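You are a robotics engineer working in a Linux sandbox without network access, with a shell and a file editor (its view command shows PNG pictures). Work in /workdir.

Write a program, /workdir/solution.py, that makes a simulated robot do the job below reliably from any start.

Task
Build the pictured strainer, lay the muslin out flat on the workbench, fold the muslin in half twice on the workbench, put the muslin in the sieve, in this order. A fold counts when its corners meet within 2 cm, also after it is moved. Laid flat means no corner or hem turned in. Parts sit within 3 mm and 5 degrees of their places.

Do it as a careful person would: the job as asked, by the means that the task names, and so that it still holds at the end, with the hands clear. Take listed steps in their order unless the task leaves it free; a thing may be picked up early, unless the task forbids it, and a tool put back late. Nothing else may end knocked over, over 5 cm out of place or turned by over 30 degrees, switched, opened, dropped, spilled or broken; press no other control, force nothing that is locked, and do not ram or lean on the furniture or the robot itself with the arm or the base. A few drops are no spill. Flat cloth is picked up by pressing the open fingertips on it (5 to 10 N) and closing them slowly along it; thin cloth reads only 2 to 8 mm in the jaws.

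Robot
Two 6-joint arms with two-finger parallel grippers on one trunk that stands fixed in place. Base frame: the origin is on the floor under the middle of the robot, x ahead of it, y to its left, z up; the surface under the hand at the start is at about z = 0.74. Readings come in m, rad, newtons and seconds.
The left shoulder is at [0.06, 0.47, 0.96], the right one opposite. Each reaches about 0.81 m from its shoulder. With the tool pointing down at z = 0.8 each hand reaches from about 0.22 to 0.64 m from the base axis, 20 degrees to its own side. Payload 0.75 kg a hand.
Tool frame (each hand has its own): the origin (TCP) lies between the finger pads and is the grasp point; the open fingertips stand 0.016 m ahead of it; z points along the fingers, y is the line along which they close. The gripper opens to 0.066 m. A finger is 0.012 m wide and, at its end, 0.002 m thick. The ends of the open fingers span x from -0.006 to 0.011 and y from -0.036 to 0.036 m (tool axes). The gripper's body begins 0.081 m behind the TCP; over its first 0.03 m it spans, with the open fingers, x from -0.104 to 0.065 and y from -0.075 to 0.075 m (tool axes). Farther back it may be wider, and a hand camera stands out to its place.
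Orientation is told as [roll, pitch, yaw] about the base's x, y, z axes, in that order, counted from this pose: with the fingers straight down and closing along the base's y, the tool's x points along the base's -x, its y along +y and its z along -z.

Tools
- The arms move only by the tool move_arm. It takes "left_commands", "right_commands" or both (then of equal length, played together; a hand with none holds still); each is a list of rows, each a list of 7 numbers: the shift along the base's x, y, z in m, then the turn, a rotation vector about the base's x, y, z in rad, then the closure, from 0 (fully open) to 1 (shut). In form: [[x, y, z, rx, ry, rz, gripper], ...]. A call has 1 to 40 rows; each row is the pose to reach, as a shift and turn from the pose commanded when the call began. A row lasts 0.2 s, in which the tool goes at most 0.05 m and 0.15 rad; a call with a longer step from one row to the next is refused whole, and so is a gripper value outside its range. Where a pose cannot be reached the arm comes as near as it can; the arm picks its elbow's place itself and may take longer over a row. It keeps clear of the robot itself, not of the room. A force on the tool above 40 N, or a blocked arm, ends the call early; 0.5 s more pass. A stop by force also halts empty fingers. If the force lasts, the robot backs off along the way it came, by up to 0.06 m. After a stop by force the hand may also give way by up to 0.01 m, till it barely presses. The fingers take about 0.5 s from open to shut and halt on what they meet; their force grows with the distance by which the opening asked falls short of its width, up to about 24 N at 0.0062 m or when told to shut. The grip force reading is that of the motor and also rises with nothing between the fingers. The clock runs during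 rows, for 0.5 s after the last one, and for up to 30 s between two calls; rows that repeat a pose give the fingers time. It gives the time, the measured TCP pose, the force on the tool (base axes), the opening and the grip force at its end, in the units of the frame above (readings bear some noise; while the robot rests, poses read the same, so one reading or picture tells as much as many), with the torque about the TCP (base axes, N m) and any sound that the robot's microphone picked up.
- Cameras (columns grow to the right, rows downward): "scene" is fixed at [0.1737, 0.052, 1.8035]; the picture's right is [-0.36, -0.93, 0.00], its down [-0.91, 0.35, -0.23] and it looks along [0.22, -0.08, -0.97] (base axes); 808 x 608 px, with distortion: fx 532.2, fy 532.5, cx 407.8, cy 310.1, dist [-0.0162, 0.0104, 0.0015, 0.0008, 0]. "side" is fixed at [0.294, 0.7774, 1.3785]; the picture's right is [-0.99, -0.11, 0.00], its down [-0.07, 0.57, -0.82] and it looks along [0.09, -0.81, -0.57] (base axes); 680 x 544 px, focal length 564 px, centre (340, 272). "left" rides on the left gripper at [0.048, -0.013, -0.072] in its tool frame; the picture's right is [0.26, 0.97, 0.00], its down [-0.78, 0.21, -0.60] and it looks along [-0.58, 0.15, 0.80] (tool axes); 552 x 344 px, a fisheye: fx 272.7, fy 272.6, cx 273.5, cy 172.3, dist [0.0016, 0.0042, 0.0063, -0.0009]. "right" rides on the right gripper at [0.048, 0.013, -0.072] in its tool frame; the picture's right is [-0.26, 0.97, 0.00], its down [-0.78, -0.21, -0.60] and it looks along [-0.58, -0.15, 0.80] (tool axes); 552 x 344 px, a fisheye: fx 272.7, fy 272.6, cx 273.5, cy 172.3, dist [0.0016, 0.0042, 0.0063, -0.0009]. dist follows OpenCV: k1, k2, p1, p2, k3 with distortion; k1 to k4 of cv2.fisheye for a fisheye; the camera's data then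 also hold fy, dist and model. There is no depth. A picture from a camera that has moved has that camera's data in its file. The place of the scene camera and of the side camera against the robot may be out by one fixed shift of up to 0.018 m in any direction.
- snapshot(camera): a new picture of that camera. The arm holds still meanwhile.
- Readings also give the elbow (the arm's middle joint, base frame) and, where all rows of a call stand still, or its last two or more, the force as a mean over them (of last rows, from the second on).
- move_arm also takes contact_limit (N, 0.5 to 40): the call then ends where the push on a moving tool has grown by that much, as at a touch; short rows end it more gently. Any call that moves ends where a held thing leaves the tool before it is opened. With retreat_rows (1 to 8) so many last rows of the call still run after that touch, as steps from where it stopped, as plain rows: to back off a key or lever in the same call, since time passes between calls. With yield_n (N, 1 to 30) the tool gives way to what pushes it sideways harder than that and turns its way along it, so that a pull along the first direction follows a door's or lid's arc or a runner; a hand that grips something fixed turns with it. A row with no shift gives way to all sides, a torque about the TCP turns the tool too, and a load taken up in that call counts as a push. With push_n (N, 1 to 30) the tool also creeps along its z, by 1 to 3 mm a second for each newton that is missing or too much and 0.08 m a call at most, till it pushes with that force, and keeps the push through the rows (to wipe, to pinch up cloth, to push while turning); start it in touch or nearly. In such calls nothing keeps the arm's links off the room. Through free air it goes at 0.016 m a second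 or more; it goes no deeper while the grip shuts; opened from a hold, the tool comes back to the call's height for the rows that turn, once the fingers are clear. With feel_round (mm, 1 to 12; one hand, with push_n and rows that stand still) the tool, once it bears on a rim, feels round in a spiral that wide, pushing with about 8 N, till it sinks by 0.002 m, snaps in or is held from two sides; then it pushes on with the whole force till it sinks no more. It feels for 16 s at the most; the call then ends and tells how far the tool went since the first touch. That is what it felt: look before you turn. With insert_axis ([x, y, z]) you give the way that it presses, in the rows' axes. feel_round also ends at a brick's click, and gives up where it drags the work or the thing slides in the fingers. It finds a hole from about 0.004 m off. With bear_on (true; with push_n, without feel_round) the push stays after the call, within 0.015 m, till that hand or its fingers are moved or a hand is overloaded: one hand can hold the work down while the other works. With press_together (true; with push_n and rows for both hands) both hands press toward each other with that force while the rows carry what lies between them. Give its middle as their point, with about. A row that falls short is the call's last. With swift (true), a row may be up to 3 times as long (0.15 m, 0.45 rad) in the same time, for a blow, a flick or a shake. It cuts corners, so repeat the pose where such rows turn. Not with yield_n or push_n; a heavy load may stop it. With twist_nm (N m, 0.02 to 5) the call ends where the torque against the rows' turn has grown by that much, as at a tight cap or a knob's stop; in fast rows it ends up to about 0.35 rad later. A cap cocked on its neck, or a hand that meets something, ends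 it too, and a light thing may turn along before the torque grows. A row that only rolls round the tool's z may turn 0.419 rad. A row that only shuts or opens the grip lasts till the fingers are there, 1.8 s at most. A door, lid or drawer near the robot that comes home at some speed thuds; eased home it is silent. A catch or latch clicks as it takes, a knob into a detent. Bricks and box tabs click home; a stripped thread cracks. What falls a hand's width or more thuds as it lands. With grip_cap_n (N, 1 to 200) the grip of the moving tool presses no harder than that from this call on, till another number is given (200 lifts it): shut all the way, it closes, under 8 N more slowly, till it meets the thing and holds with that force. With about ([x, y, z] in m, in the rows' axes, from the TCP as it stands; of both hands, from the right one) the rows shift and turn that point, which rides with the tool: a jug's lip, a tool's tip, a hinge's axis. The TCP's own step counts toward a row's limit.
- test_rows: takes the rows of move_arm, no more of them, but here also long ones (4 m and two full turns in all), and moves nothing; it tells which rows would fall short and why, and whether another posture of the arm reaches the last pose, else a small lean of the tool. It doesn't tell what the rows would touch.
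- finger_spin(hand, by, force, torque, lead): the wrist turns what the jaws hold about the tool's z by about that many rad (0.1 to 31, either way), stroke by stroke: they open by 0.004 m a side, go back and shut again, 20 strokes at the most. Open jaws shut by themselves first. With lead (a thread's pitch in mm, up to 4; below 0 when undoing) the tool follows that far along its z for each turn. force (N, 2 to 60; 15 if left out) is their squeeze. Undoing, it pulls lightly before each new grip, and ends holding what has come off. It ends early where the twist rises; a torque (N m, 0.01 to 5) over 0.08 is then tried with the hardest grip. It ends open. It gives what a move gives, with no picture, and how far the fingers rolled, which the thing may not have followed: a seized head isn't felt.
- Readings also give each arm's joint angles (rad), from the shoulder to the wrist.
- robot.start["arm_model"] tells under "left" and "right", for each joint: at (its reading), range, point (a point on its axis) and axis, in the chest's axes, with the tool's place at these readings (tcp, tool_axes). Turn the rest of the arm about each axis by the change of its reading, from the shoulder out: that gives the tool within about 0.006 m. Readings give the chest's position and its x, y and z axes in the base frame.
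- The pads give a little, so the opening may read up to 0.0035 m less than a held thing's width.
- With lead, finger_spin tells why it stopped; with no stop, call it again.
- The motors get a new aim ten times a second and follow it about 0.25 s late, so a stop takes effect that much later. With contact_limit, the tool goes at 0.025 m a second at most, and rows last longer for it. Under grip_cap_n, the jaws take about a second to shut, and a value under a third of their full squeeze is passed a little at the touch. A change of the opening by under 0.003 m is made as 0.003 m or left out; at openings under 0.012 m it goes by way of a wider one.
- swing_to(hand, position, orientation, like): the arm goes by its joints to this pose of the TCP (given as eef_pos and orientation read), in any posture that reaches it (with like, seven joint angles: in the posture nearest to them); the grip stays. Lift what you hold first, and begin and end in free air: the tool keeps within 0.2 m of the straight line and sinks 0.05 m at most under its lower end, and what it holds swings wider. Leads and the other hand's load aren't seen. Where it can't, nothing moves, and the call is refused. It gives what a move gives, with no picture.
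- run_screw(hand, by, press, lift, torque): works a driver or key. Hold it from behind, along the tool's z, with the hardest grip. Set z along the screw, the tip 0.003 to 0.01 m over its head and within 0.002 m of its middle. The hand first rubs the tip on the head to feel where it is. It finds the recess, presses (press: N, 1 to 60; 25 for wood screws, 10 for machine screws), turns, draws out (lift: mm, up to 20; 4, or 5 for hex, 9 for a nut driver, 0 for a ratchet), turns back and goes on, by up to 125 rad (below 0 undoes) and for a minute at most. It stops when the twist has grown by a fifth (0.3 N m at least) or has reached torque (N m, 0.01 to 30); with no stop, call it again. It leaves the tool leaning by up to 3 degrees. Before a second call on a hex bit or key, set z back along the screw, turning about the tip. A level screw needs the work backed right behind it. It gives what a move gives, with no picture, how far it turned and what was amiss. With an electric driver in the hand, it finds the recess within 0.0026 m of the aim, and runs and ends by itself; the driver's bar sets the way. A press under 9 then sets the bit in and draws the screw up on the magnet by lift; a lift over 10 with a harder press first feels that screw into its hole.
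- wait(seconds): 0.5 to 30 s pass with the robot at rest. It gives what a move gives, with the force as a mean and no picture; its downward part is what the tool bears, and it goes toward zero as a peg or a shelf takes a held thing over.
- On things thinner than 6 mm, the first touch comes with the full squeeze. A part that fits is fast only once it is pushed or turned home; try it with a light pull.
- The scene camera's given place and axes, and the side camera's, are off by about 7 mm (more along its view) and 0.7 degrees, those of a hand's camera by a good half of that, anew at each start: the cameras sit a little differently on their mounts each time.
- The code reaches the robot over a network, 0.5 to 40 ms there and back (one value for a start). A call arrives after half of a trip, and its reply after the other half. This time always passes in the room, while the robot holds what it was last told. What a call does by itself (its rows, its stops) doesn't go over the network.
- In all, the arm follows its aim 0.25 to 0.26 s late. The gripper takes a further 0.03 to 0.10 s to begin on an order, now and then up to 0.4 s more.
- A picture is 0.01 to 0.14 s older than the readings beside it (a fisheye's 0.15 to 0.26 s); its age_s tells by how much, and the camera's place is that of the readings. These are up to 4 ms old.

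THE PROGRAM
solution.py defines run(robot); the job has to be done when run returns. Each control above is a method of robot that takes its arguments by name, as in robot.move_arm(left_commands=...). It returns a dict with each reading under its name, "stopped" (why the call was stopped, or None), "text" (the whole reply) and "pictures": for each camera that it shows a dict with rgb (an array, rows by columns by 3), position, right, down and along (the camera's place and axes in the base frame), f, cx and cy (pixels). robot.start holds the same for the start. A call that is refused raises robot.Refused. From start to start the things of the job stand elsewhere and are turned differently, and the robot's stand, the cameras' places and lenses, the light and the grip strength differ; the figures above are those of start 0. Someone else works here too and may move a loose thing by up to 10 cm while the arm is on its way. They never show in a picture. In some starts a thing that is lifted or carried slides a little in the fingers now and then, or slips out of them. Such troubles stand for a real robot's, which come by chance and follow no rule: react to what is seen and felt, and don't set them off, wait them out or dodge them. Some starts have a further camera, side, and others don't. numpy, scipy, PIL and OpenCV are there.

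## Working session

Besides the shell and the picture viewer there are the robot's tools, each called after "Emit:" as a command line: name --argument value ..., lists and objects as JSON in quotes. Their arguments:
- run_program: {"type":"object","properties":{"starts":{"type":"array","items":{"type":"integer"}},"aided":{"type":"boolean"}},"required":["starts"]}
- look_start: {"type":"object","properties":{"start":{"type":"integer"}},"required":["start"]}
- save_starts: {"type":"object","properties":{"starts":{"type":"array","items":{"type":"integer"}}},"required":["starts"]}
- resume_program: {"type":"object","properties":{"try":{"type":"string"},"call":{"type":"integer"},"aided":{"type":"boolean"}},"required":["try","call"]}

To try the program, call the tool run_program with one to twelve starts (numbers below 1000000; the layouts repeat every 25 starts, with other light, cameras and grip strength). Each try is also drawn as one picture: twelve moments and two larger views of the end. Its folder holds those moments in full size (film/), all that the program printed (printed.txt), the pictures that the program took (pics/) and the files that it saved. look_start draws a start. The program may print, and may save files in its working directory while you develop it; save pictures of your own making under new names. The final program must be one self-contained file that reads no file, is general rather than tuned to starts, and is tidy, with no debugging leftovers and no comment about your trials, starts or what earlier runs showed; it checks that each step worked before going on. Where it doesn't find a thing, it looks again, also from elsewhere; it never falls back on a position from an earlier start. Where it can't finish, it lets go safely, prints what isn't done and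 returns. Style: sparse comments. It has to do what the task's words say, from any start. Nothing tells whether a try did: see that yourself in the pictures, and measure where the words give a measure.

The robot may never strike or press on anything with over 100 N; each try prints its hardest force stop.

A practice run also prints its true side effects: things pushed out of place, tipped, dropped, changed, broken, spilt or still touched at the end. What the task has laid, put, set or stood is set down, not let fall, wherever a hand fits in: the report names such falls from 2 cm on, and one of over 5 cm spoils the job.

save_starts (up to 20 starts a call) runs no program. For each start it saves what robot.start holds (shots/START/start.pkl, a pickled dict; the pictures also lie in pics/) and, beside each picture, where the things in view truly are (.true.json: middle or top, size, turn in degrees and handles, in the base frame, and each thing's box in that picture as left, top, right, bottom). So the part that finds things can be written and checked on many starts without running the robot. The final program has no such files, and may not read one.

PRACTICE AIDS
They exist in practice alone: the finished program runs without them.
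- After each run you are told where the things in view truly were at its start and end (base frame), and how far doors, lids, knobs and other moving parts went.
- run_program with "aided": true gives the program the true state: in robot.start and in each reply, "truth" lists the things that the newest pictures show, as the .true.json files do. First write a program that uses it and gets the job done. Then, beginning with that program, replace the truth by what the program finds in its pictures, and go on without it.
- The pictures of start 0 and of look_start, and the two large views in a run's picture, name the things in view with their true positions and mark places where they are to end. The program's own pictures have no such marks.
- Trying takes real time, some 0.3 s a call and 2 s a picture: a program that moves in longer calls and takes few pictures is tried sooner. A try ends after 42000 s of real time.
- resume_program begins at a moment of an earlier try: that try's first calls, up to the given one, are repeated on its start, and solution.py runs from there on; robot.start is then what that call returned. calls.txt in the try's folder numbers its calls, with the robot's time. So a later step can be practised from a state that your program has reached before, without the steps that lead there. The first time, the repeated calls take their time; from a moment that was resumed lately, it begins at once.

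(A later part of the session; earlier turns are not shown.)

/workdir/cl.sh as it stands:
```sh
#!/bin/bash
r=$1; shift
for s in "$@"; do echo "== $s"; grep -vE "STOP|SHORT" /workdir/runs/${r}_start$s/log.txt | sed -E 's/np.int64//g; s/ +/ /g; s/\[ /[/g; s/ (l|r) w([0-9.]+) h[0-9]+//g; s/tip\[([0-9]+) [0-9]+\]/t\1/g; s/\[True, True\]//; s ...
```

```bash
cd /workdir; cat src/fold.py
```

```text
class Slip(Exception):
    pass


class Grip:
    """How a hand pinched the cloth: where, its lean, and its closing line's skew to the normal of the held edge."""

    def __init__(self, arm, T, p, e, normal):
        (yaw, tilt), bearing = yaw_and_tilt(T), arm.bearing(p)
        self.p, self.e, self.normal = p, e, normal
        self.skew = wrap(heading(e) - heading(normal))
        self.yaw, self.lean = bearing + wrap(yaw - bearing) - self.skew, tilt @ toward(yaw)

    def face(self, normal):
        self.yaw, self.normal = self.yaw + wrap(heading(normal) - heading(self.normal)), normal

    def attitude(self, way=None):
        """Yaw and tilt that leave the cloth untwisted while it hangs, or while it runs from the fingers along a way."""
        if way is None:
            return self.yaw, self.lean * toward(self.yaw) + np.clip(self.skew, -1.2, 1.2) * turned(self.normal, np.pi / 2)
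        skew = self.skew * np.sign(way @ self.normal)
        self.e = turned(way, np.clip(skew, -0.5, 0.5))
        return self.yaw + skew, self.lean * toward(self.yaw + skew)


class Bench:
    """The free part of the bench: finds the muslin on it, and pinches, leads, drags and smooths it."""
    NEAR, FAR, EDGE, END = -0.232, 0.17, -0.12, -0.55
    WIPE = 0.046, 0.08

    def __init__(self, job):
        self.job, self.rig = job, job.rig
        self.left, self.right = job.rig.arms
        self.bench = job.board @ inv(BOARD_FROM_STAND)
        self.ahead, self.leftward = self.bench[:2, 0], self.bench[:2, 1]
        self.plan = Plan(self.bench[:2, 3] + [-0.34, -0.66], self.bench[:2, 3] + [0.28, -0.02], 0.001)
        u, w = self.local(self.plan.grid()).transpose(2, 0, 1)
        self.zone = (u > self.NEAR) & (u < self.FAR) & (w < self.EDGE) & (w > self.END)
        self.hands = Hands(self.rig, self.obstacles())
        self.home, self.grips = self.choose_home(), {}

    def world(self, uw):
        return apply(self.bench, at(uw, 0.0))[..., :2]

    def local(self, xy):
        return apply(inv(self.bench), at(xy, 0.0))[..., :2]

    def strainer(self):
        tall = SEAT - BOARD + SIEVE_TALL
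        points = [square(SIEVE, z, STEP, n=16).points for z in (tall, tall - 0.024, tall - 0.048, 0.02)]
        points += [[[a * 0.1, b * 0.1, z] for a, b in CORNERS for z in np.arange(0.03, 0.11, 0.015)]]
        return apply(self.job.stand, np.vstack(points))

    def obstacles(self):
        around = [np.linspace([self.NEAR, self.END, 0.045], [self.FAR, self.END, 0.045], 30), np.linspace([-0.18, -0.06, 0.012], [-0.18, 0.18, 0.012], 16)]
        around += [np.linspace([self.FAR + 0.02 + 0.3 * z, self.END, z], [self.FAR + 0.02 + 0.3 * z, 0.1, z], 40) for z in (0.05, 0.12, 0.19, 0.26)]
        return np.vstack([self.strainer(), apply(self.bench, np.vstack(around))])

    def choose_home(self):
        """Where the muslin's near left corner is to lie, so that both hands get to their places and the scene camera sees all of it."""
        u, w = np.meshgrid(np.arange(self.NEAR + 0.016, -0.16, 0.004), np.arange(self.END + SIDE + 0.04, self.EDGE - 0.02, 0.004))
        A = self.world(np.stack([u, w], -1).reshape(-1, 2))
        needs = (self.left, 0, 0.68), (self.left, SIDE * self.ahead, 0.775), (self.right, SIDE * self.ahead, 0.69)
        spare = np.min([reach - norm(A + d - arm.shoulder[:2]) for arm, d, reach in needs], 0)
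        eye, top = self.rig.scene_pose[:3, 3], self.strainer()
        shadow = self.local(eye + (top - eye) * (BENCH - eye[2]) / (top - eye)[:, 2:])[:, 1].min()
        return A[np.argmax(np.minimum(spare, 0) - 0.1 * norm(A - self.world([-0.19, -0.18])) - np.maximum(0.25 - A[:, 0], 0)
                           - 0.3 * np.clip(w.ravel() + 0.015 - shadow, 0, 0.03))]

    def follow_strainer(self):
        sieve, seen = find_sieve(self.rig.look(None, 'strainer'), SEAT)
        print('strainer', round(seen, 2), mm(self.local(sieve[:2, 3])), round(np.degrees(flat(sieve)[2] - flat(self.bench)[2])))
        if seen > 0.4:
            self.job.stand = level(flat(sieve), BOARD)
            self.hands.obstacles = self.obstacles()

    def make_room(self):
        """Pushes the strainer a little back on its board, by the socket of its near right leg, if the left hand has to lean past it."""
        arm, stand = self.right, self.job.stand
        way = unit(stand[:3, 0] + stand[:3, 1])
        length = min((0.048 - self.local(stand[:2, 3])[0]) / (way[:2] @ self.ahead), 0.1)
        if length > 0.015 and norm(self.home + 0.15 * self.ahead - self.left.shoulder[:2]) > 0.685:
            socket = apply(stand, [-SOCKET, -SOCKET, 0.02]) - 0.0135 * way
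            path = [arm.hold(socket + d * way + z * UP, lean=lean) for d, z, lean in ((-0.06, 0.22, 0.3), (-0.04, 0.12, 0.97), (-0.02, 0.03, 0.97), (-0.012, 0, 0.97))]
            self.rig.go(arm, *path, grip=1 - 0.02 / GAPE)
            self.rig.go(arm, arm.hold(socket + length * way, lean=0.97), step=0.006, gain=0)
            self.rig.go(arm, *path[::-1], self.job.rest(arm))
            self.follow_strainer()
            self.home = self.choose_home()

    def silhouette(self, view, height):
        clear = creamy(view) * (1 - cover(view, self.strainer()))
        mask = largest((self.plan.draw(view, BENCH + height, clear) > 0.5) & self.zone)
        bare = self.plan.draw(view, BENCH + height, green(view))
        return Patch(self.plan, mask, np.maximum(bare, ~self.zone)) if mask is not None and mask.sum() > 2000 else None

    def see(self, tag='', height=0.003):
        """The muslin from the scene camera, or from the right hand's if something hides a part of it."""
        patch = self.silhouette(self.rig.look(None, tag), height)
        if patch is None or np.sum(~patch.free) > 30:
            middle = self.home + SIDE / 2 * (self.ahead - self.leftward)
            self.rig.go(self.right, peer(self.right, at(middle - 0.1 * toward(self.right.bearing(middle)), BENCH + 0.47), at(middle, BENCH)), step=0.048, grip=0.0)
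            patch = self.silhouette(self.rig.look(self.right, 'overview'), height) or patch
        if patch is None:
            raise Failure('the muslin is not on the free part of the bench')
        return patch

    def close_up(self, arm, xy, tag='above'):
        view, plan = self.rig.look(arm, tag), Plan(xy - 0.06, xy + 0.06, 0.0005)
        cloth, bare = (plan.draw(view, BENCH + 0.002, layer * (1 - fingers(view))) for layer in (creamy(view), green(view)))
        mask = largest(cloth > 0.5)
        return Patch(plan, mask, bare) if mask is not None and mask.sum() > 400 else None

    def wish(self, arm, xy, height, yaw=None, **options):
        """Fingertips over a place, leaning a little away from the other hand."""
        yaw = arm.bearing(xy) if yaw is None else yaw
        return Wish(at(xy, BENCH + height), yaw, 0.25 * np.cos(yaw - self.facing(arm, xy)) * toward(yaw), **options)

    def facing(self, arm, xy):
        return heading(toward(arm.bearing(xy)) - 0.5 * arm.side * self.leftward)

    def visit(self, poses, height=0.07, **options):
        """Takes empty hands to poses, over the top of whatever is in the way."""
        routes = {}
        for arm, T in poses.items():
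            a, b = arm.tip, tip_of(T)
            path = self.local(a + np.linspace(0, 1, 20)[:, None] * (b - a))
            z = BENCH + (0.22 if np.any((path[:, 1] > -0.15) & (path[:, 0] > -0.2)) else height) * (norm((b - a)[:2]) > 0.06)
            routes[arm] = [at(a, max(a[2], z)), at(b, max(b[2], z))], T
        return self.hands.travel(routes, 0.048, **options)

    def withdraw(self, *arms):
        spots = {self.left: self.world([-0.25, 0.11]), self.right: self.world([-0.15, -0.58])}
        poses = self.hands.stances({arm: self.wish(arm, spots[arm], 0.25) for arm in arms or self.rig.arms})
        self.visit(poses, 0.1, grip=0.2)
        for arm, T in poses.items():
            if not arm.synced:
                self.rig.swing(arm, T)

    def aim(self, T, corner, depth):
        """T shifted to where the inner finger is to press near a corner, and the closing line into the cloth."""
        e = T[:2, 1] * np.sign(T[:2, 1] @ corner.inward + 1e-9)
        return shifted(T, at(corner.p + depth * unit(corner.inward + e) - tip_of(T)[:2], 0.0)), at(e, 0.0)

    def grasps(self, corners, depth, rock):
        def work(T, corner):
            T, e = self.aim(T, corner, depth)
            return [shifted(rocked(T, e, rock), -d * e) for d in (0.006, 0.005 + depth / 2)]

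        wishes = {}
        for arm, c in corners.items():
            turn = np.clip(c.slant, -0.7, 0.7)
            p, facing = c.p + 0.7 * depth * turned(c.inward, turn / 2), self.facing(arm, c.p)
            yaw = facing + wrap(heading(c.inward) + turn - np.pi / 2 - facing, np.pi)
            wishes[arm] = self.wish(arm, p, 0, yaw, level=True, turns=(-1.05 - turn, 1.05 - turn), flip=True, work=lambda T, c=c: work(T, c))
        return {arm: self.aim(T, corners[arm], depth) for arm, T in self.hands.stances(wishes, True).items()}

    def can_pinch(self, corners, depth=0.026, rock=-0.055):
        try:
            return bool(self.grasps(corners, depth, rock))
        except Failure:
            return False

    def pinch(self, corners, depth, rock, box):
        """Presses one finger on each corner and the other on the bench beside it, and shuts them."""
        rig, gap, grasps = self.rig, depth + 0.009, self.grasps(corners, depth, rock)
        self.visit({arm: shifted(T, 0.03 * UP - 0.02 * at(T[:2, 2], 0.0) - gap / 2 * e) for arm, (T, e) in grasps.items()}, grip=0.2)
        for arm, corner in corners.items():
            near = self.close_up(arm, corner.p + 0.02 * corner.inward)
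            T, e = self.aim(grasps[arm][0], near.confirm(corner) if near else corner, depth)
            offset = near.align(box, 0.012)[0] - box[0] if near and box is not None else 0
            self.grips[arm] = Grip(arm, T, tip_of(T)[:2] - offset, e[:2], turned(corner.inward, corner.slant))
            grasps[arm] = rocked(T, e, rock), e
        rig.move({arm: [shifted(T, z * UP - gap / 2 * e) for z in (0.02, 0.004)] for arm, (T, e) in grasps.items()}, 0.02, grip=1 - gap / GAPE)
        push = np.r_[0, 0.5, np.ones(9), 0.3][:, None] * -6.0 * UP
        shut = np.r_[0, 0, 0, np.linspace(0, 1, 7)[1:], 1, 1, 1]
        rig.play({arm: [shifted(T, (0.5 * s - 1) * gap / 2 * e) for s in shut] for arm, (T, e) in grasps.items()},
                 {arm: 1 - (1 - shut) * gap / GAPE for arm in grasps}, {arm: push for arm in grasps}, dogged=True)
        rig.move({arm: [shifted(T, 0.012 * UP)] for arm, (T, e) in grasps.items()}, 0.012, dogged=True, gain=0)
        dev_pinch(self, grasps)

    def holds(self, arm):
        return arm.grip == 1 and arm.width > 0.001

    def take(self, corners, box=None, depth=0.024, layers=1):
        for more in (0.0, 0.006, 0.016):
            rock = -(0.0005 + 0.0013 * layers) / (depth + more + 0.009)
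            if not self.can_pinch(corners, depth + more, rock):
                break
            self.pinch(corners, depth + more, rock, box)
            corners = {arm: c for arm, c in corners.items() if not self.holds(arm)}
            if not corners:
                return
            self.release(*corners)
        raise Slip

    def release(self, *arms):
        """Opens the hands away from the cloth, so that its tips fall outward."""
        track = [(0.004, 0), (0.008, 0), (0.008, 0), (0.012, 0.01), (0.015, 0.04)]
        outward = {arm: at(unit(arm.pose[:2, 1]), 0.0) * -np.sign(arm.pose[:2, 1] @ self.grips[arm].e) for arm in arms}
        self.rig.play({arm: [shifted(arm.pose, d * outward[arm] + z * UP) for d, z in track] for arm in arms},
                      {arm: [1 - 0.024 / GAPE] * len(track) for arm in arms}, gain=0, dogged=True)

    def smooth(self, corners):
        """Pins the cloth near each corner with one finger and wipes the corner outward with the other."""
        depth, rock = self.WIPE
        gaps = np.linspace(0.012, depth + 0.002, 9)[[0, 0, *range(9), 8, 8]]
        poses = {arm: [shifted(rocked(T, e, rock), gap / 2 * (rock * UP - e)) for gap in gaps] for arm, (T, e) in self.grasps(corners, depth, rock).items()}
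        self.visit({arm: shifted(way[0], 0.04 * UP) for arm, way in poses.items()}, grip=0.6)
        self.rig.move({arm: [shifted(way[0], 0.004 * UP)] for arm, way in poses.items()}, 0.02, grip=1 - gaps[0] / GAPE)
        push = np.r_[0, 0.5, np.ones(10), 0.3][:, None] * -4.0 * UP
        self.rig.play(poses, {arm: 1 - gaps / GAPE for arm in poses}, {arm: push for arm in poses}, dogged=True)
        self.rig.move({arm: [shifted(way[-1], 0.04 * UP)] for arm, way in poses.items()}, 0.015, dogged=True, gain=0)

    def drag(self, a, b):
        """Presses the right hand's fingertips on the cloth and slides it over the bench."""
        arm = self.right
        A, B = (self.hands.stances({arm: self.wish(arm, p, 0.001)})[arm] for p in (a, b))
        self.visit({arm: shifted(A, 0.04 * UP)}, grip=0.8)
        self.rig.go(arm, shifted(A, 0.002 * UP), step=0.015)
        path = self.hands.route({arm: (at(np.linspace(a, b, int(norm(b - a) / 0.014) + 2)[1:-1], BENCH + 0.001), B)})[arm]
        push = [-2 * UP, -4 * UP] + [-4 * UP + 2 * at(unit(b - a), 0.0)] * len(path) + [-4 * UP, -UP]
        self.rig.play({arm: [A, A, *path, B, B]}, forces={arm: push}, dogged=True)
        self.rig.go(arm, shifted(B, 0.04 * UP), step=0.015, dogged=True, gain=0)
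        print('  drag', mm(self.local(b) - self.local(a)))

    def lead(self, tracks, way=None, step=0.035, **options):
        """Leads hands that hold cloth through places over the bench; at the end the cloth hangs, or runs along a way."""
        ends = self.hands.stances({arm: Wish(track[-1] + BENCH * UP, *self.grips[arm].attitude(way)) for arm, track in tracks.items()})
        self.hands.travel({arm: ([p + BENCH * UP for p in track[:-1]], ends[arm]) for arm, track in tracks.items()}, step, **options)
        if not all(map(self.holds, tracks)):
            raise Slip

    def draw(self, starts, along, track, way=None, step=0.03):
        """Leads hands from their starts through steps along a direction and up."""
        self.lead({arm: [p + at(d * along, h) for d, h in track] for arm, p in starts.items()}, way, step)

    def hoist(self, places):
        """Lifts the held cloth to hang from some places, and lets it come to rest."""
        self.lead({arm: [at(arm.tip, max(arm.tip[2] - BENCH, 0.03)), at(0.6 * arm.tip + 0.4 * p, 0.7 * p[2]), p] for arm, p in places.items()}, rest=4)
        dev_hang(self)

    def put_down(self):
        """Lays whatever still hangs from the hands on the bench, and lets go."""
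        arms = [arm for arm in self.rig.arms if self.holds(arm)]
        spots = {self.left: self.home + 0.02 * (self.ahead - self.leftward), self.right: self.home + 0.02 * self.ahead - 0.22 * self.leftward}
        if any(arm.tip[2] > BENCH + 0.045 for arm in arms):
            ends = self.hands.stances({arm: self.wish(arm, spots[arm], 0.015) for arm in arms})
            self.hands.travel({arm: ([], T) for arm, T in ends.items()}, 0.03)
        if arms:
            self.release(*arms)
        self.withdraw()


class Folder(Bench):
    def pair(self, first, second, hand):
        """Corners for the left and the right hand; hand is 1 if the cloth lies to the left of the edge between them."""
        return {self.left: first.slanted(hand * np.pi / 4), self.right: second.slanted(-hand * np.pi / 4)}

    def take_edge(self, corners, box=None):
        self.take(corners, box)
        for grip in self.grips.values():
            grip.face(np.sign(corners[self.left].slant) * self.ahead)

    def lay(self, span):
        """Hangs the cloth from both hands and draws it out over the bench toward the robot."""
        first, length = self.home + 0.02 * self.ahead - 0.012 * self.leftward, SIDE - 0.018
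        ends = {self.left: at(first, 0.0), self.right: at(first - span * self.leftward, 0.0)}
        far = max([length] + [d for d in length + np.arange(0, 0.07, 0.005) if norm(first + d * self.ahead - self.left.shoulder[:2]) < 0.8
                              and self.local(first)[0] + d < self.FAR - 0.03])
        self.hoist({arm: p + at(far * self.ahead, length + 0.025) for arm, p in ends.items()})
        self.draw(ends, self.ahead, [(far - 0.01, length), (0.025, 0.024), (0, 0.012)], self.ahead)

    def drape(self, places):
        """Hangs the cloth from these places, at which it just touches the bench, and lays its lower half down away from the robot."""
        self.hoist({arm: p + 0.025 * UP for arm, p in places.items()})
        self.draw(places, self.ahead, [(0, 0.004), (0.014, -0.006), (0.037, -0.022), (SIDE / 2 + 0.004, 0.004 - SIDE / 2)], None, 0.025)

    def drape_places(self, box, k):
        along, normal = unit(box[k] - box[0]), unit(box[-k] - box[0])
        return {arm: at(self.home - (grip.p - box[0]) @ along * self.leftward, (box[-k] - grip.p) @ normal) for arm, grip in self.grips.items()}

    def lay_away(self, places):
        """Lays the upper half of the draped cloth on, away from the robot, where only the right hand reaches."""
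        self.rig.jaws({self.left: 0.03})
        end = places[self.right]
        self.draw({self.right: at(end, 0.0)}, self.ahead, [(end[2], 0.024), (end[2] + 0.015, 0.012)], -self.ahead)

    def spread(self, heap):
        corners = heap.corners()
        first = max(corners, key=lambda c: c.p @ (0.5 * self.leftward - 0.85 * self.ahead) + 0.012 * c.turn)
        seconds = sorted(corners, key=lambda c: c.p @ self.leftward - 0.004 * c.turn)
        for second in seconds[:1 if norm(first.p - self.home) > 0.035 else 3]:
            if self.can_pinch(self.pair(first, second, 1)):
                self.take_edge(self.pair(first, second, 1))
                return self.lay(SIDE - 0.026)
        self.drag(first.p + 0.022 * first.inward, self.home + 0.015 * (self.ahead - self.leftward))

    def bring_home(self, patch, box):
        """Slides the whole cloth so that its near left corner lies at home and none of it over the bench's edge."""
        shift = self.home - box[0]
        shift += max(self.NEAR + 0.015 - self.local(box + shift)[:, 0].min(), 0) * self.ahead
        front = patch.tip(patch.middle, -unit(shift))
        grasp = front.p + 0.04 * unit(patch.middle - front.p)
        self.drag(grasp, grasp + shift)

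    def relay(self, patch, box, flaws):
        """Lays the cloth out anew from its better edge; away from the robot if that frees a bad near left corner."""
        tips = patch.tips(box)
        for k in sorted((1, 3), key=lambda k: max(flaws[k], 0.012) + 0.001 * k):
            corners = self.pair(tips[0], tips[k], 2 - k)
            if self.local(np.array([c.p for c in corners.values()]))[:, 0].min() > self.NEAR + 0.004 and self.can_pinch(corners):
                self.take_edge(corners)
                print('  ' + 'AAB'[k - 1], 'away' * int(flaws[0] > 0.02))
                if flaws[0] <= 0.02:
                    return self.lay(min(norm(self.left.tip - self.right.tip) + 0.03, SIDE - 0.026))
                places = self.drape_places(box, k)
                self.drape(places)
                return self.lay_away(places)
        self.bring_home(patch, box)

    def flatten(self):
        smoothed = False
        for attempt in range(DEV['tries']):
            patch = self.see('state')
            box = patch.square(self.leftward - self.ahead)
            flaws = patch.flaws(box)
            dev_state(self, patch, box, flaws)
            ideal = [Corner(p, c.inward) for p, c in zip(box, patch.tips(box))]
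            curls = [{self.right if k else self.left: ideal[k]} for k in range(4) if 0.007 < flaws[k] < 0.03 and not smoothed and (k == 0 or flaws.max() < 0.03)]
            curls = [curl for curl in curls if patch.area > 0.6 * SIDE ** 2 and self.can_pinch(curl, *self.WIPE)]
            if not curls and flaws.max() < 0.014 + 0.0005 * attempt and patch.area > 0.9 * SIDE ** 2:
                return patch, box
            smoothed = bool(curls)
            try:
                for curl in curls:
                    self.smooth(curl)
                    self.withdraw(*curl)
                    print('  smooth', *[a.name[0] for a in curl])
                if patch.area < 0.6 * SIDE ** 2:
                    self.spread(self.see('heap', 0.01))
                elif not curls:
                    self.relay(patch, box, flaws)
            except Slip:
                print('  SLIP')
            self.put_down()
        raise Failure('the muslin does not lie flat')

    def land(self, box, spots, along, height):
        """Sets the held edge down on the lower layer; spots are its places on that layer's box, which the hands' cameras follow."""
        shifts = {arm: np.zeros(2) for arm in spots}
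        for d, h in ((0.04, 0.036), (0.012, 0.01), (0, 0)):
            self.draw({arm: at(p + shifts[arm], height) for arm, p in spots.items()}, along, [(d, h)], along, 0.01 + 0.4 * d)
            for arm, p in spots.items():
                near = self.close_up(arm, p + shifts[arm], 'land')
                if near:
                    shifts[arm] = near.align(box + shifts[arm], 0.015)[0] - box[0]
            print('  land', *[mm(s @ self.bench[:2, :2]) for s in shifts.values()])

    def first_fold(self, patch, box):
        """Lifts the near edge, lays the lower half of the cloth down and the upper half back on it."""
        self.take_edge(self.pair(*patch.tips(box)[:2], 1), box)
        places, width, length = self.drape_places(box, 1), norm(box[1] - box[0]), norm(box[3] - box[0])
        for _ in range(2):
            self.drape(places)
            hem = self.home + np.array([[0, 0], [width, 0], [width, 0.1], [0, 0.1]]) @ [-self.leftward, self.ahead]
            patch = self.silhouette(self.rig.look(None, 'half'), 0.003)
            hem = patch.align(hem, 0.04, 0.04, (3, 0, 1)) if patch else hem
            flaws = patch.flaws(hem + [[0], [0], [0.1], [0.1]] * unit(hem[3] - hem[0]), 0.07)[:2] if patch else np.zeros(2)
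            dev_half(self, hem, flaws)
            if flaws.max() < 0.014:
                break
        else:
            self.lay_away(places)
            raise Slip
        axes = unit(hem[[1, 3]] - hem[0])
        spots = {arm: hem[0] + [(self.home - p[:2]) @ self.leftward, length - p[2] - 0.004] @ axes for arm, p in places.items()}
        self.land(hem, spots, axes[1], 0.012)
        self.release(self.left, self.right)
        dev_tips(self, 'raw1')
        ends = {arm: Corner(arm.tip[:2] + 0.015 * self.grips[arm].e - spots[arm] + hem[k], unit(axes[1] + arm.side * axes[0])) for k, arm in enumerate(self.rig.arms)}
        ends = {arm: c for arm, c in ends.items() if self.can_pinch({arm: c}, *self.WIPE)}
        if ends and self.can_pinch(ends, *self.WIPE):
            self.smooth(ends)
            print('  smooth', *[a.name[0] for a in ends])

    def second_fold(self, patch):
        """Lays the right end of the strip over on its left end."""
        arm, box = self.right, patch.quad(self.leftward - self.ahead)
        along, across, length = unit(box[1] - box[0]), unit(box[3] - box[0]), norm(box[1] - box[0])
        normal = turned(unit(box[2] - box[1]), np.pi / 2)
        self.take({arm: patch.tip(box[1] + DEV['aside'] * unit(box[2] - box[1]), normal)}, box, layers=2)
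        p = self.grips[arm].p
        inset = (box[1] - p) @ along
        spot = box[0] + (inset - 0.004) * along + cross(along, p - box[1]) * across
        self.lead({arm: [at(p - 0.015 * along, 0.03), at((p + spot) / 2 + 0.008 * along, length / 2 - inset - 0.004)]}, None, 0.02)
        dev_hang(self)
        self.land(box, {arm: spot}, along, 0.022)
        self.release(arm)

    def sieve_ways(self, arm, inward, length):
        """Ways to lay the hanging packet in the sieve: cost, and the direction from its held corner to the opposite one."""
        middle, mesh = self.job.stand[:2, 3], SEAT + MESH
        for way in unit(CORNERS) @ self.job.stand[:2, :2].T:
            grip = copy.copy(self.grips[arm])
            grip.face(way)
            try:
                self.hands.stances({arm: Wish(at(middle + 0.096 * way, mesh + length + 0.01), *grip.attitude())}, True)
                cost = self.hands.cost
                self.hands.stances({arm: Wish(at(middle + (0.096 - length) * way, mesh + 0.015), *grip.attitude(way), turns=(-0.4, 0.4))}, True)
                yield cost + 2 * self.hands.cost + 0.2 * abs(grip.yaw - self.grips[arm].yaw), way
            except Failure:
                pass

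    def carry(self, patch):
        """Takes the packet by its four corners and lays it in the sieve."""
        corner = patch.tips(patch.quad(self.leftward - self.ahead))[0]
        self.follow_strainer()
        middle, mesh, length = self.job.stand[:2, 3], SEAT + MESH - BENCH, 0.165
        arm = self.right if norm(middle - self.right.shoulder[:2]) < 0.72 else self.left
        self.take({arm: corner}, depth=0.03, layers=4)
        way = min(self.sieve_ways(arm, corner.inward, length), key=lambda option: option[0])[1]
        print('  carry', arm.name, np.round(way, 1))
        self.lead({arm: [at(arm.tip[:2] + 0.05 * corner.inward, 0.08), at(arm.tip[:2] + 0.08 * corner.inward, mesh + length + 0.05)]}, None, 0.03)
        dev_hang(self)
        self.grips[arm].face(way)
        start = {arm: at(middle + 0.09 * way, mesh)}
        self.draw(start, -way, [(0.01, length + 0.05), (0.01, length + 0.02)])
        self.draw(start, -way, [(0.015, length - 0.004), (0.6 * length, 0.45 * length), (length - 0.006, 0.02)], way, 0.025)
        self.release(arm)
```

```bash
cd /workdir; ./cl.sh 031 0 2 4 5 7 14 20 | cut -c1-900
```

```text
== 0
built 212;home [-200 -166] aside 0.05;strainer 0.67 [50 54] 0
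S 230 0.26#79;[-75 26]
S 242 0.38#81;pinch l1.8 t11 s1 r2.2 t31 s5#86;hang [65 80 279 297]
S 270 0.88 12/3z4 61/61z24 0/5z1 14/16z17 at [6 10]#89;smooth l
S 283 0.89 8/3z2 61/62z24 0/5z1 14/16z17 at [5 11]#90;pinch l2.2 t9 s108 r1.8 t20 s-5#94;B ;hang [26 30 285 298]
S 312 0.96 13/6z15 5/15z1 0/7z1 0/5z1 at [-20 -12]#97;smooth l
S 325 0.97 4/6z7 5/15z1 0/7z1 0/5z1 at [-20 -12]#98;pinch l1.8 t13 s-5 r1.8 t5 s5#102;hang [3 16 267 268];half [20 11] seen [5 1 -19 -270] off [-21 -29 13 -2]#106;hang [10 17 267 274];half [17 5] seen [-6 -3 -6 -276] off [-13 -16 19 3]#110;SLIP
S 362 0.74 12/5z7 0/1z1 65/28z16 103/194z5 at [-12 -30]#111;smooth l
S 375 0.74 14/7z7 0/1z1 65/27z16 103/194z5 at [-13 -31]#112;pinch l1.4 t10 s-5 r0.0 t30 s5#116;pinch r1.8 t7 s5#118;A ;hang [18 49 283 283]
S 412 0.99 4/5z12 3/9z1 7/17z15 0/5z6 at [-8 6]#121;pinch l1.8 t9 s-5 r1.8 t10 s5#125;hang [6 34 270 274];half [1 15] seen [-21 -20 6 -295] off [9 1 25 26]#129;hang [13 34 268 282];half [1 15] seen [-28 -21 -1 -296] off [8 -1 26 26]#133;SLIP;
== 2
built 247;home [-216 -238] aside 0.05
S 250 0.22#93;pinch l1.6 t12 s-5 r1.6 t12 s5#98;hang [21 48 280 286]
S 277 0.94 7/6z5 1/2z13 0/9z1 29/48z1 at [-14 4]#101;smooth r
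S 291 0.95 6/5z5 2/3z13 0/9z1 29/50z1 at [-15 3]#102;pinch l1.9 t8 s-5 r1.6 t19 s5#106;A ;hang [41 55 277 303]
S 315 0.97 7/7z2 10/10z17 0/10z1 0/2z3 at [-6 0]#109;smooth r
S 330 0.98 6/7z3 0/4z11 0/9z1 0/2z3 at [-6 0]#110;pinch l1.9 t13 s-5 r1.6 t19 s5#114;hang [16 18 258 287];half [19 0] seen [8 6 0 -266] off [-12 -10 12 -2]#118;hang [16 23 259 290];half [0 6] seen [-4 3 8 -269] off [5 -4 15 6]#122;land [-2 -2] [-1 0];land [-1 -1] [0 0];land [-1 0] [0 -3];RAW1 361 L [10 -6] R [-13 1] z [1 4 20 1]#129;smooth l r;FOLD1 376 L [1 -7] R [-16 -6] z [1 4 8 1]#130;pinch r1.6 t34 s-34#133;hang [1 2 4 120];land [0 -8];land [0 -8];land [0 -6];FOLD2 398 [-1 -1] [-1 -2] [5 -2] [-45 -161] z [1 2 15 -17] gap 168 171#139;strainer 0.92 [-1 2] -2;pinch l1.1 t6 s0#143;carry left [0.7 -0.8];hang [1 115 125 367];END 426 [-52 -158] [115 28] [19 196] [100 36] z [1 80 154 83] gap 196 249#146;
== 4
built 237;home [-188 -182] aside 0.05
S 240 0.23#108;[-147 44]
S 252 0.46#110;pinch l0.0 t18 s-5 r1.9 t18 s5#115;pinch l1.4 t9 s-5#117;hang [36 115 274 279]
S 288 0.81 38/17z1 91/115z8 0/8z1 2/5z1 at [22 9]#120;pinch l1.7 t20 s5 r1.9 t6 s-5#124;B away;hang [1 21 267 271]
S 316 0.8 1/6z8 0/7z1 43/23z4 93/68z1 at [-9 -24]#127;pinch l1.9 t6 s-5 r0.0 t21 s5#131;pinch r1.7 t10 s5#133;A ;hang [18 47 278 285]
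S 353 0.98 1/8z7 9/17z1 2/9z1 0/6z3 at [12 6]#136;smooth r
S 370 0.99 1/8z7 0/10z1 2/9z1 0/6z3 at [12 6]#137;pinch l1.7 t6 s-5 r1.9 t13 s5#141;hang [5 40 275 276];half [6 16] seen [-21 -36 16 -309] off [39 -6 -4 22]#145;hang [7 38 275 275];half [1 16] seen [-12 -28 8 -303] off [36 -6 -4 21]#149;SLIP
S 403 0.68 17/32z1 17/17z11 83/42z14 110/148z4 at [3 -58]#150;smooth l
S 416 0.67 15/32z1 16/16z11 83/42z14 111/148z4 at [7 -55]#151;pinch l1.9 t20 s-5 r1.7 t11 s5#155;A ;hang [76 78 272 273]
S 443 0.84 2/19z10 6/28z1 60/33z14 61/33z1 at [7 3]#158;pinch l2.4 t20 s-5 r2.2 t8 s5#162;A ;hang [77 79 272 280]
S 471 0.86 58/49z22 57/36z1 8/3z14 4/5z1 at [-28 9]#165;pinch l1.7 t22 s-18 r1.7 t14 s7#169;B away;SLIP
S 493 0.46#170;pinch l2.2 t24 s-5 r1.2 t22 s5#175;hang [99 118 271 286];FAIL Failure('the muslin does not lie flat') (np.float64(1.0), [(np.float64(0.0), np.float64(0.14171037875249348)), (np.float64(0.0), np.float64(0.1617274284794793))]) [('cloth', 2263), ('flatten', 2049)];
== 5
built 220;home [-196 -182] aside 0.035
S 223 0.21#84;pinch l1.4 t11 s18 r1.8 t32 s5#89;hang [83 85 276 283]
S 251 0.76 70/32z1 85/108z19 11/5z1 1/3z1 at [-23 -4]#92;pinch l0.0 t30 s5 r1.6 t7 s-5#96;pinch l0.0 t39 s5#98;pinch l0.0 t46 s5#100;SLIP
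S 292 0.75 70/39z1 83/117z20 0/8z1 25/16z1 at [-18 -2]#101;pinch l1.8 t10 s5 r2.0 t10 s-5#105;B away;hang [5 28 252 269]
S 321 0.8 0/2z4 0/6z2 43/18z1 91/91z2 at [1 1]#108;pinch l1.4 t11 s-5 r0.0 t31 s5#112;pinch r1.6 t6 s5#114;A ;hang [39 50 275 287]
S 355 0.96 8/11z6 8/14z1 5/10z1 3/2z14 at [1 7]#117;smooth l;smooth r
S 385 0.97 1/3z2 1/8z1 6/10z1 4/1z14 at [0 6]#118;pinch l1.6 t16 s-5 r1.8 t8 s5#122;hang [17 36 273 285];half [3 8] seen [8 -2 1 -277] off [4 -6 15 12]#126;land [1 -2] [4 1];land [1 -2] [7 0];land [1 -2] [7 0];RAW1 408 L [1 -1] R [7 -5] z [1 15 4 12]#133;smooth l r;FOLD1 421 L [0 0] R [3 -3] z [1 10 6 7]#134;pinch r1.1 t21 s0#137;hang [1 12 13 114];land [0 -11];land [0 -11];land [0 -12];FOLD2 441 [10 -11] [-1 -2] [13 0] [-18 -216] z [1 5 5 1] gap 218 218#143;strainer 0.58 [-3 1] 1;pinch l0.0 t16 s0#147;pinch l1.8 t3 s0#149;carry left [-0.7 -0.7];hang [112 134 349 357];END 477 [-69 -111] [123 164] [126 167] [-13 4] z [138 144 156 121] gap 215 217#152;
== 7
built 227;home [-208 -150] aside 0.035;strainer 0.65 [50 56] 0
S 246 0.24#80;[-57 70]
S 258 0.39#82;pinch l1.6 t3 s-5 r2.0 t23 s5#87;hang [27 58 284 304]
S 283 0.89 2/6z3 44/35z3 0/4z1 34/49z1 at [13 3]#90;pinch l1.8 t19 s108 r0.0 t33 s-5#94;pinch r1.3 t34 s-5#96;B ;hang [24 34 259 289]
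S 324 0.87 15/4z9 79/123z1 0/5z1 0/7z2 at [-1 37]#99;smooth l
S 337 0.87 15/2z5 79/123z1 0/5z1 0/6z2 at [-2 36]#100;pinch l1.8 t14 s-12 r1.8 t5 s-5#104;B ;hang [20 52 271 275]
S 363 0.98 0/4z8 6/20z13 0/4z1 16/14z5 at [-2 -3]#107;smooth r
S 382 0.98 1/4z8 6/20z13 0/4z1 5/6z7 at [-2 -3]#108;pinch l1.8 t23 s-5 r1.6 t14 s5#112;hang [13 26 277 293];half [8 0] seen [7 8 -4 -266] off [12 0 7 2]#116;land [3 3] [1 2];land [5 3] [2 2];land [7 4] [1 2];RAW1 406 L [-10 -5] R [9 12] z [2 10 14 1]#123;smooth l r;FOLD1 422 L [-9 -4] R [2 6] z [1 7 11 1]#124;pinch r0.7 t21 s0#127;pinch r1.6 t30 s0#129;hang [1 7 9 112];land [0 -10];land [-2 -10];land [-3 -10];FOLD2 451 [24 2] [-10 -3] [-1 -11] [-51 -207] z [1 5 5 4] gap 213 213#135;strainer 0.66 [50 56] 0;pinch l1.8 t14 s46#139;carry left [0.7 -0.7];hang [100 119 355 356];END 475 [6 -108] [-48 181] [-48 170] [25 -28] z [105 144 152 113] gap 221 224#142;
== 14
built 242;home [-208 -202] aside 0.05
S 245 0.2#91;pinch l1.9 t12 s18 r1.5 t30 s5#96;hang [49 150 276 284]
S 271 0.69 98/108z1 96/92z2 12/6z1 6/10z7 at [-104 -36]#99;[104 36]
S 285 0.76 62/77z1 87/83z2 0/6z1 15/18z7 at [9 30]#101;pinch l0.8 t74 s-5 r3.8 t28 s5#105;pinch l1.9 t50 s-5#107;A away;hang [3 31 162 197]
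S 320 0.63 33/24z1 0/20z1 100/98z22 106/154z1 at [4 -15]#110;pinch l1.5 t17 s-5 r10.6 t10 s5#114;A away;hang [1 80 256 268]
S 347 0.66 36/18z1 33/63z5 91/61z2 102/124z2 at [-11 -63]#117;pinch l0.0 t17 s-5 r2.7 t10 s5#121;pinch l1.5 t20 s-5#123;A away;hang [17 32 224 261]
S 380 0.77 0/3z9 0/8z1 66/41z16 96/163z2 at [8 -11]#126;pinch l1.5 t16 s-5 r1.5 t13 s5#130;A ;hang [31 54 290 293]
S 405 0.95 2/8z8 0/3z12 15/18z1 3/5z1 at [3 7]#133;smooth r
S 416 0.96 2/7z8 0/4z11 11/24z1 3/5z1 at [3 7]#134;pinch l0.0 t33 s-5 r1.5 t10 s5#138;pinch l0.0 t32 s-5#140;pinch l1.9 t13 s-5#142;hang [1 29 234 270];half [9 6] seen [-2 0 -14 -272] off [36 -16 5 23]#146;land [-8 -2] [-3 -3];land [-8 -6] [-10 -9];land [-7 -8] [-10 -12];RAW1 455 L [-8 1] R [20 -21] z [1 4 21 11]#153;smooth l r;FOLD1 469 L [-8 -2] R [9 -23] z [1 4 11 11]#154;pinch r0.0 t39 s0#157;pinch r1.9 t34 s0#159;hang [1 4 73 126];land [0 -9];land [-1 -10];land [-2 -9];FOLD2 497 [31 -26] [-7 -2] [-18 15] [-20 -44] z [1 3 20 21] gap 59 59#165;strainer 0.9 [-9 4] -1;pinch l1.5 t8 s0#169;carry left [-0.7 -0.7];SLIP
S 516 0.27#170;pinch l1.5 t4 s-5 r1.5 t61 s5#175;hang [90 182 216 285]
S 542 0.51 128/259z13 60/11z2 50/45z0 102/87z3 at [-134 -107]#178;pinch l2.3 t14 s-5 r1.5 t22 s5#183;hang [131 214 273 282]
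S 569 0.41#186;pinch l1.9 t10 s-5 r1.9 t18 s5#191;hang [130 217 278 282]
S 594 0.43#194;pinch l2.3 t10 s-5 r1.9 t6 s5#199;hang [137 220 277 279]
S 621 0.4#202;pinch l1.9 t12 s-5 r1.9 t9 s5#207;hang [120 220 276 280];FAIL Failure('the muslin does not lie flat') (np.float64(1.0), [(np.float64(0.0), np.float64(0.14181982220992306)), (np.float64(0.0), np.float64(0.1425524658641686))]) [('cloth', 2263), ('flatten', 2049)];
== 20
built 230;home [-192 -186] aside 0.05
S 233 0.24#83;pinch l2.3 t21 s-5 r2.3 t65 s5#88;hang [56 121 203 274]
S 259 0.72 82/36z6 103/181z1 0/4z1 1/4z1 at [-21 16]#91;pinch l1.8 t11 s5 r2.1 t6 s1#95;B away;hang [17 43 265 284]
S 288 0.82 1/4z2 0/4z1 51/18z1 81/77z1 at [-9 -33]#98;pinch l1.6 t6 s-5 r0.0 t25 s5#102;pinch r1.6 t8 s5#104;A ;hang [26 48 277 283]
S 324 0.96 11/15z1 5/6z1 5/5z1 3/1z11 at [-2 6]#107;smooth l
S 339 0.96 7/15z1 5/6z1 5/5z1 3/1z11 at [-2 5]#108;pinch l1.6 t8 s-5 r2.3 t11 s5#112;hang [1 32 260 268];half [10 13] seen [-18 -16 -1 -291] off [1 -9 17 11]#116;land [4 -2] [-1 0];land [4 -3] [0 0];land [4 -3] [-1 -3];RAW1 364 L [20 -6] R [6 -3] z [3 6 2 15]#123;smooth l r;FOLD1 378 L [20 -1] R [6 0] z [5 4 5 11]#124;pinch r1.6 t31 s0#127;hang [3 8 14 120];land [0 -3];land [1 -2];land [1 -2];FOLD2 397 [-16 -25] [18 -5] [14 0] [-19 -197] z [8 2 20 1] gap 199 200#133;strainer 0.88 [-4 5] -2;pinch l2.1 t4 s0#137;carry left [-0.8 -0.6];hang [158 351 358 366];END 425 [58 62] [6 -3] [-1 -2] [-158 -158] z [169 151 172 180] gap 226 228#140;
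```

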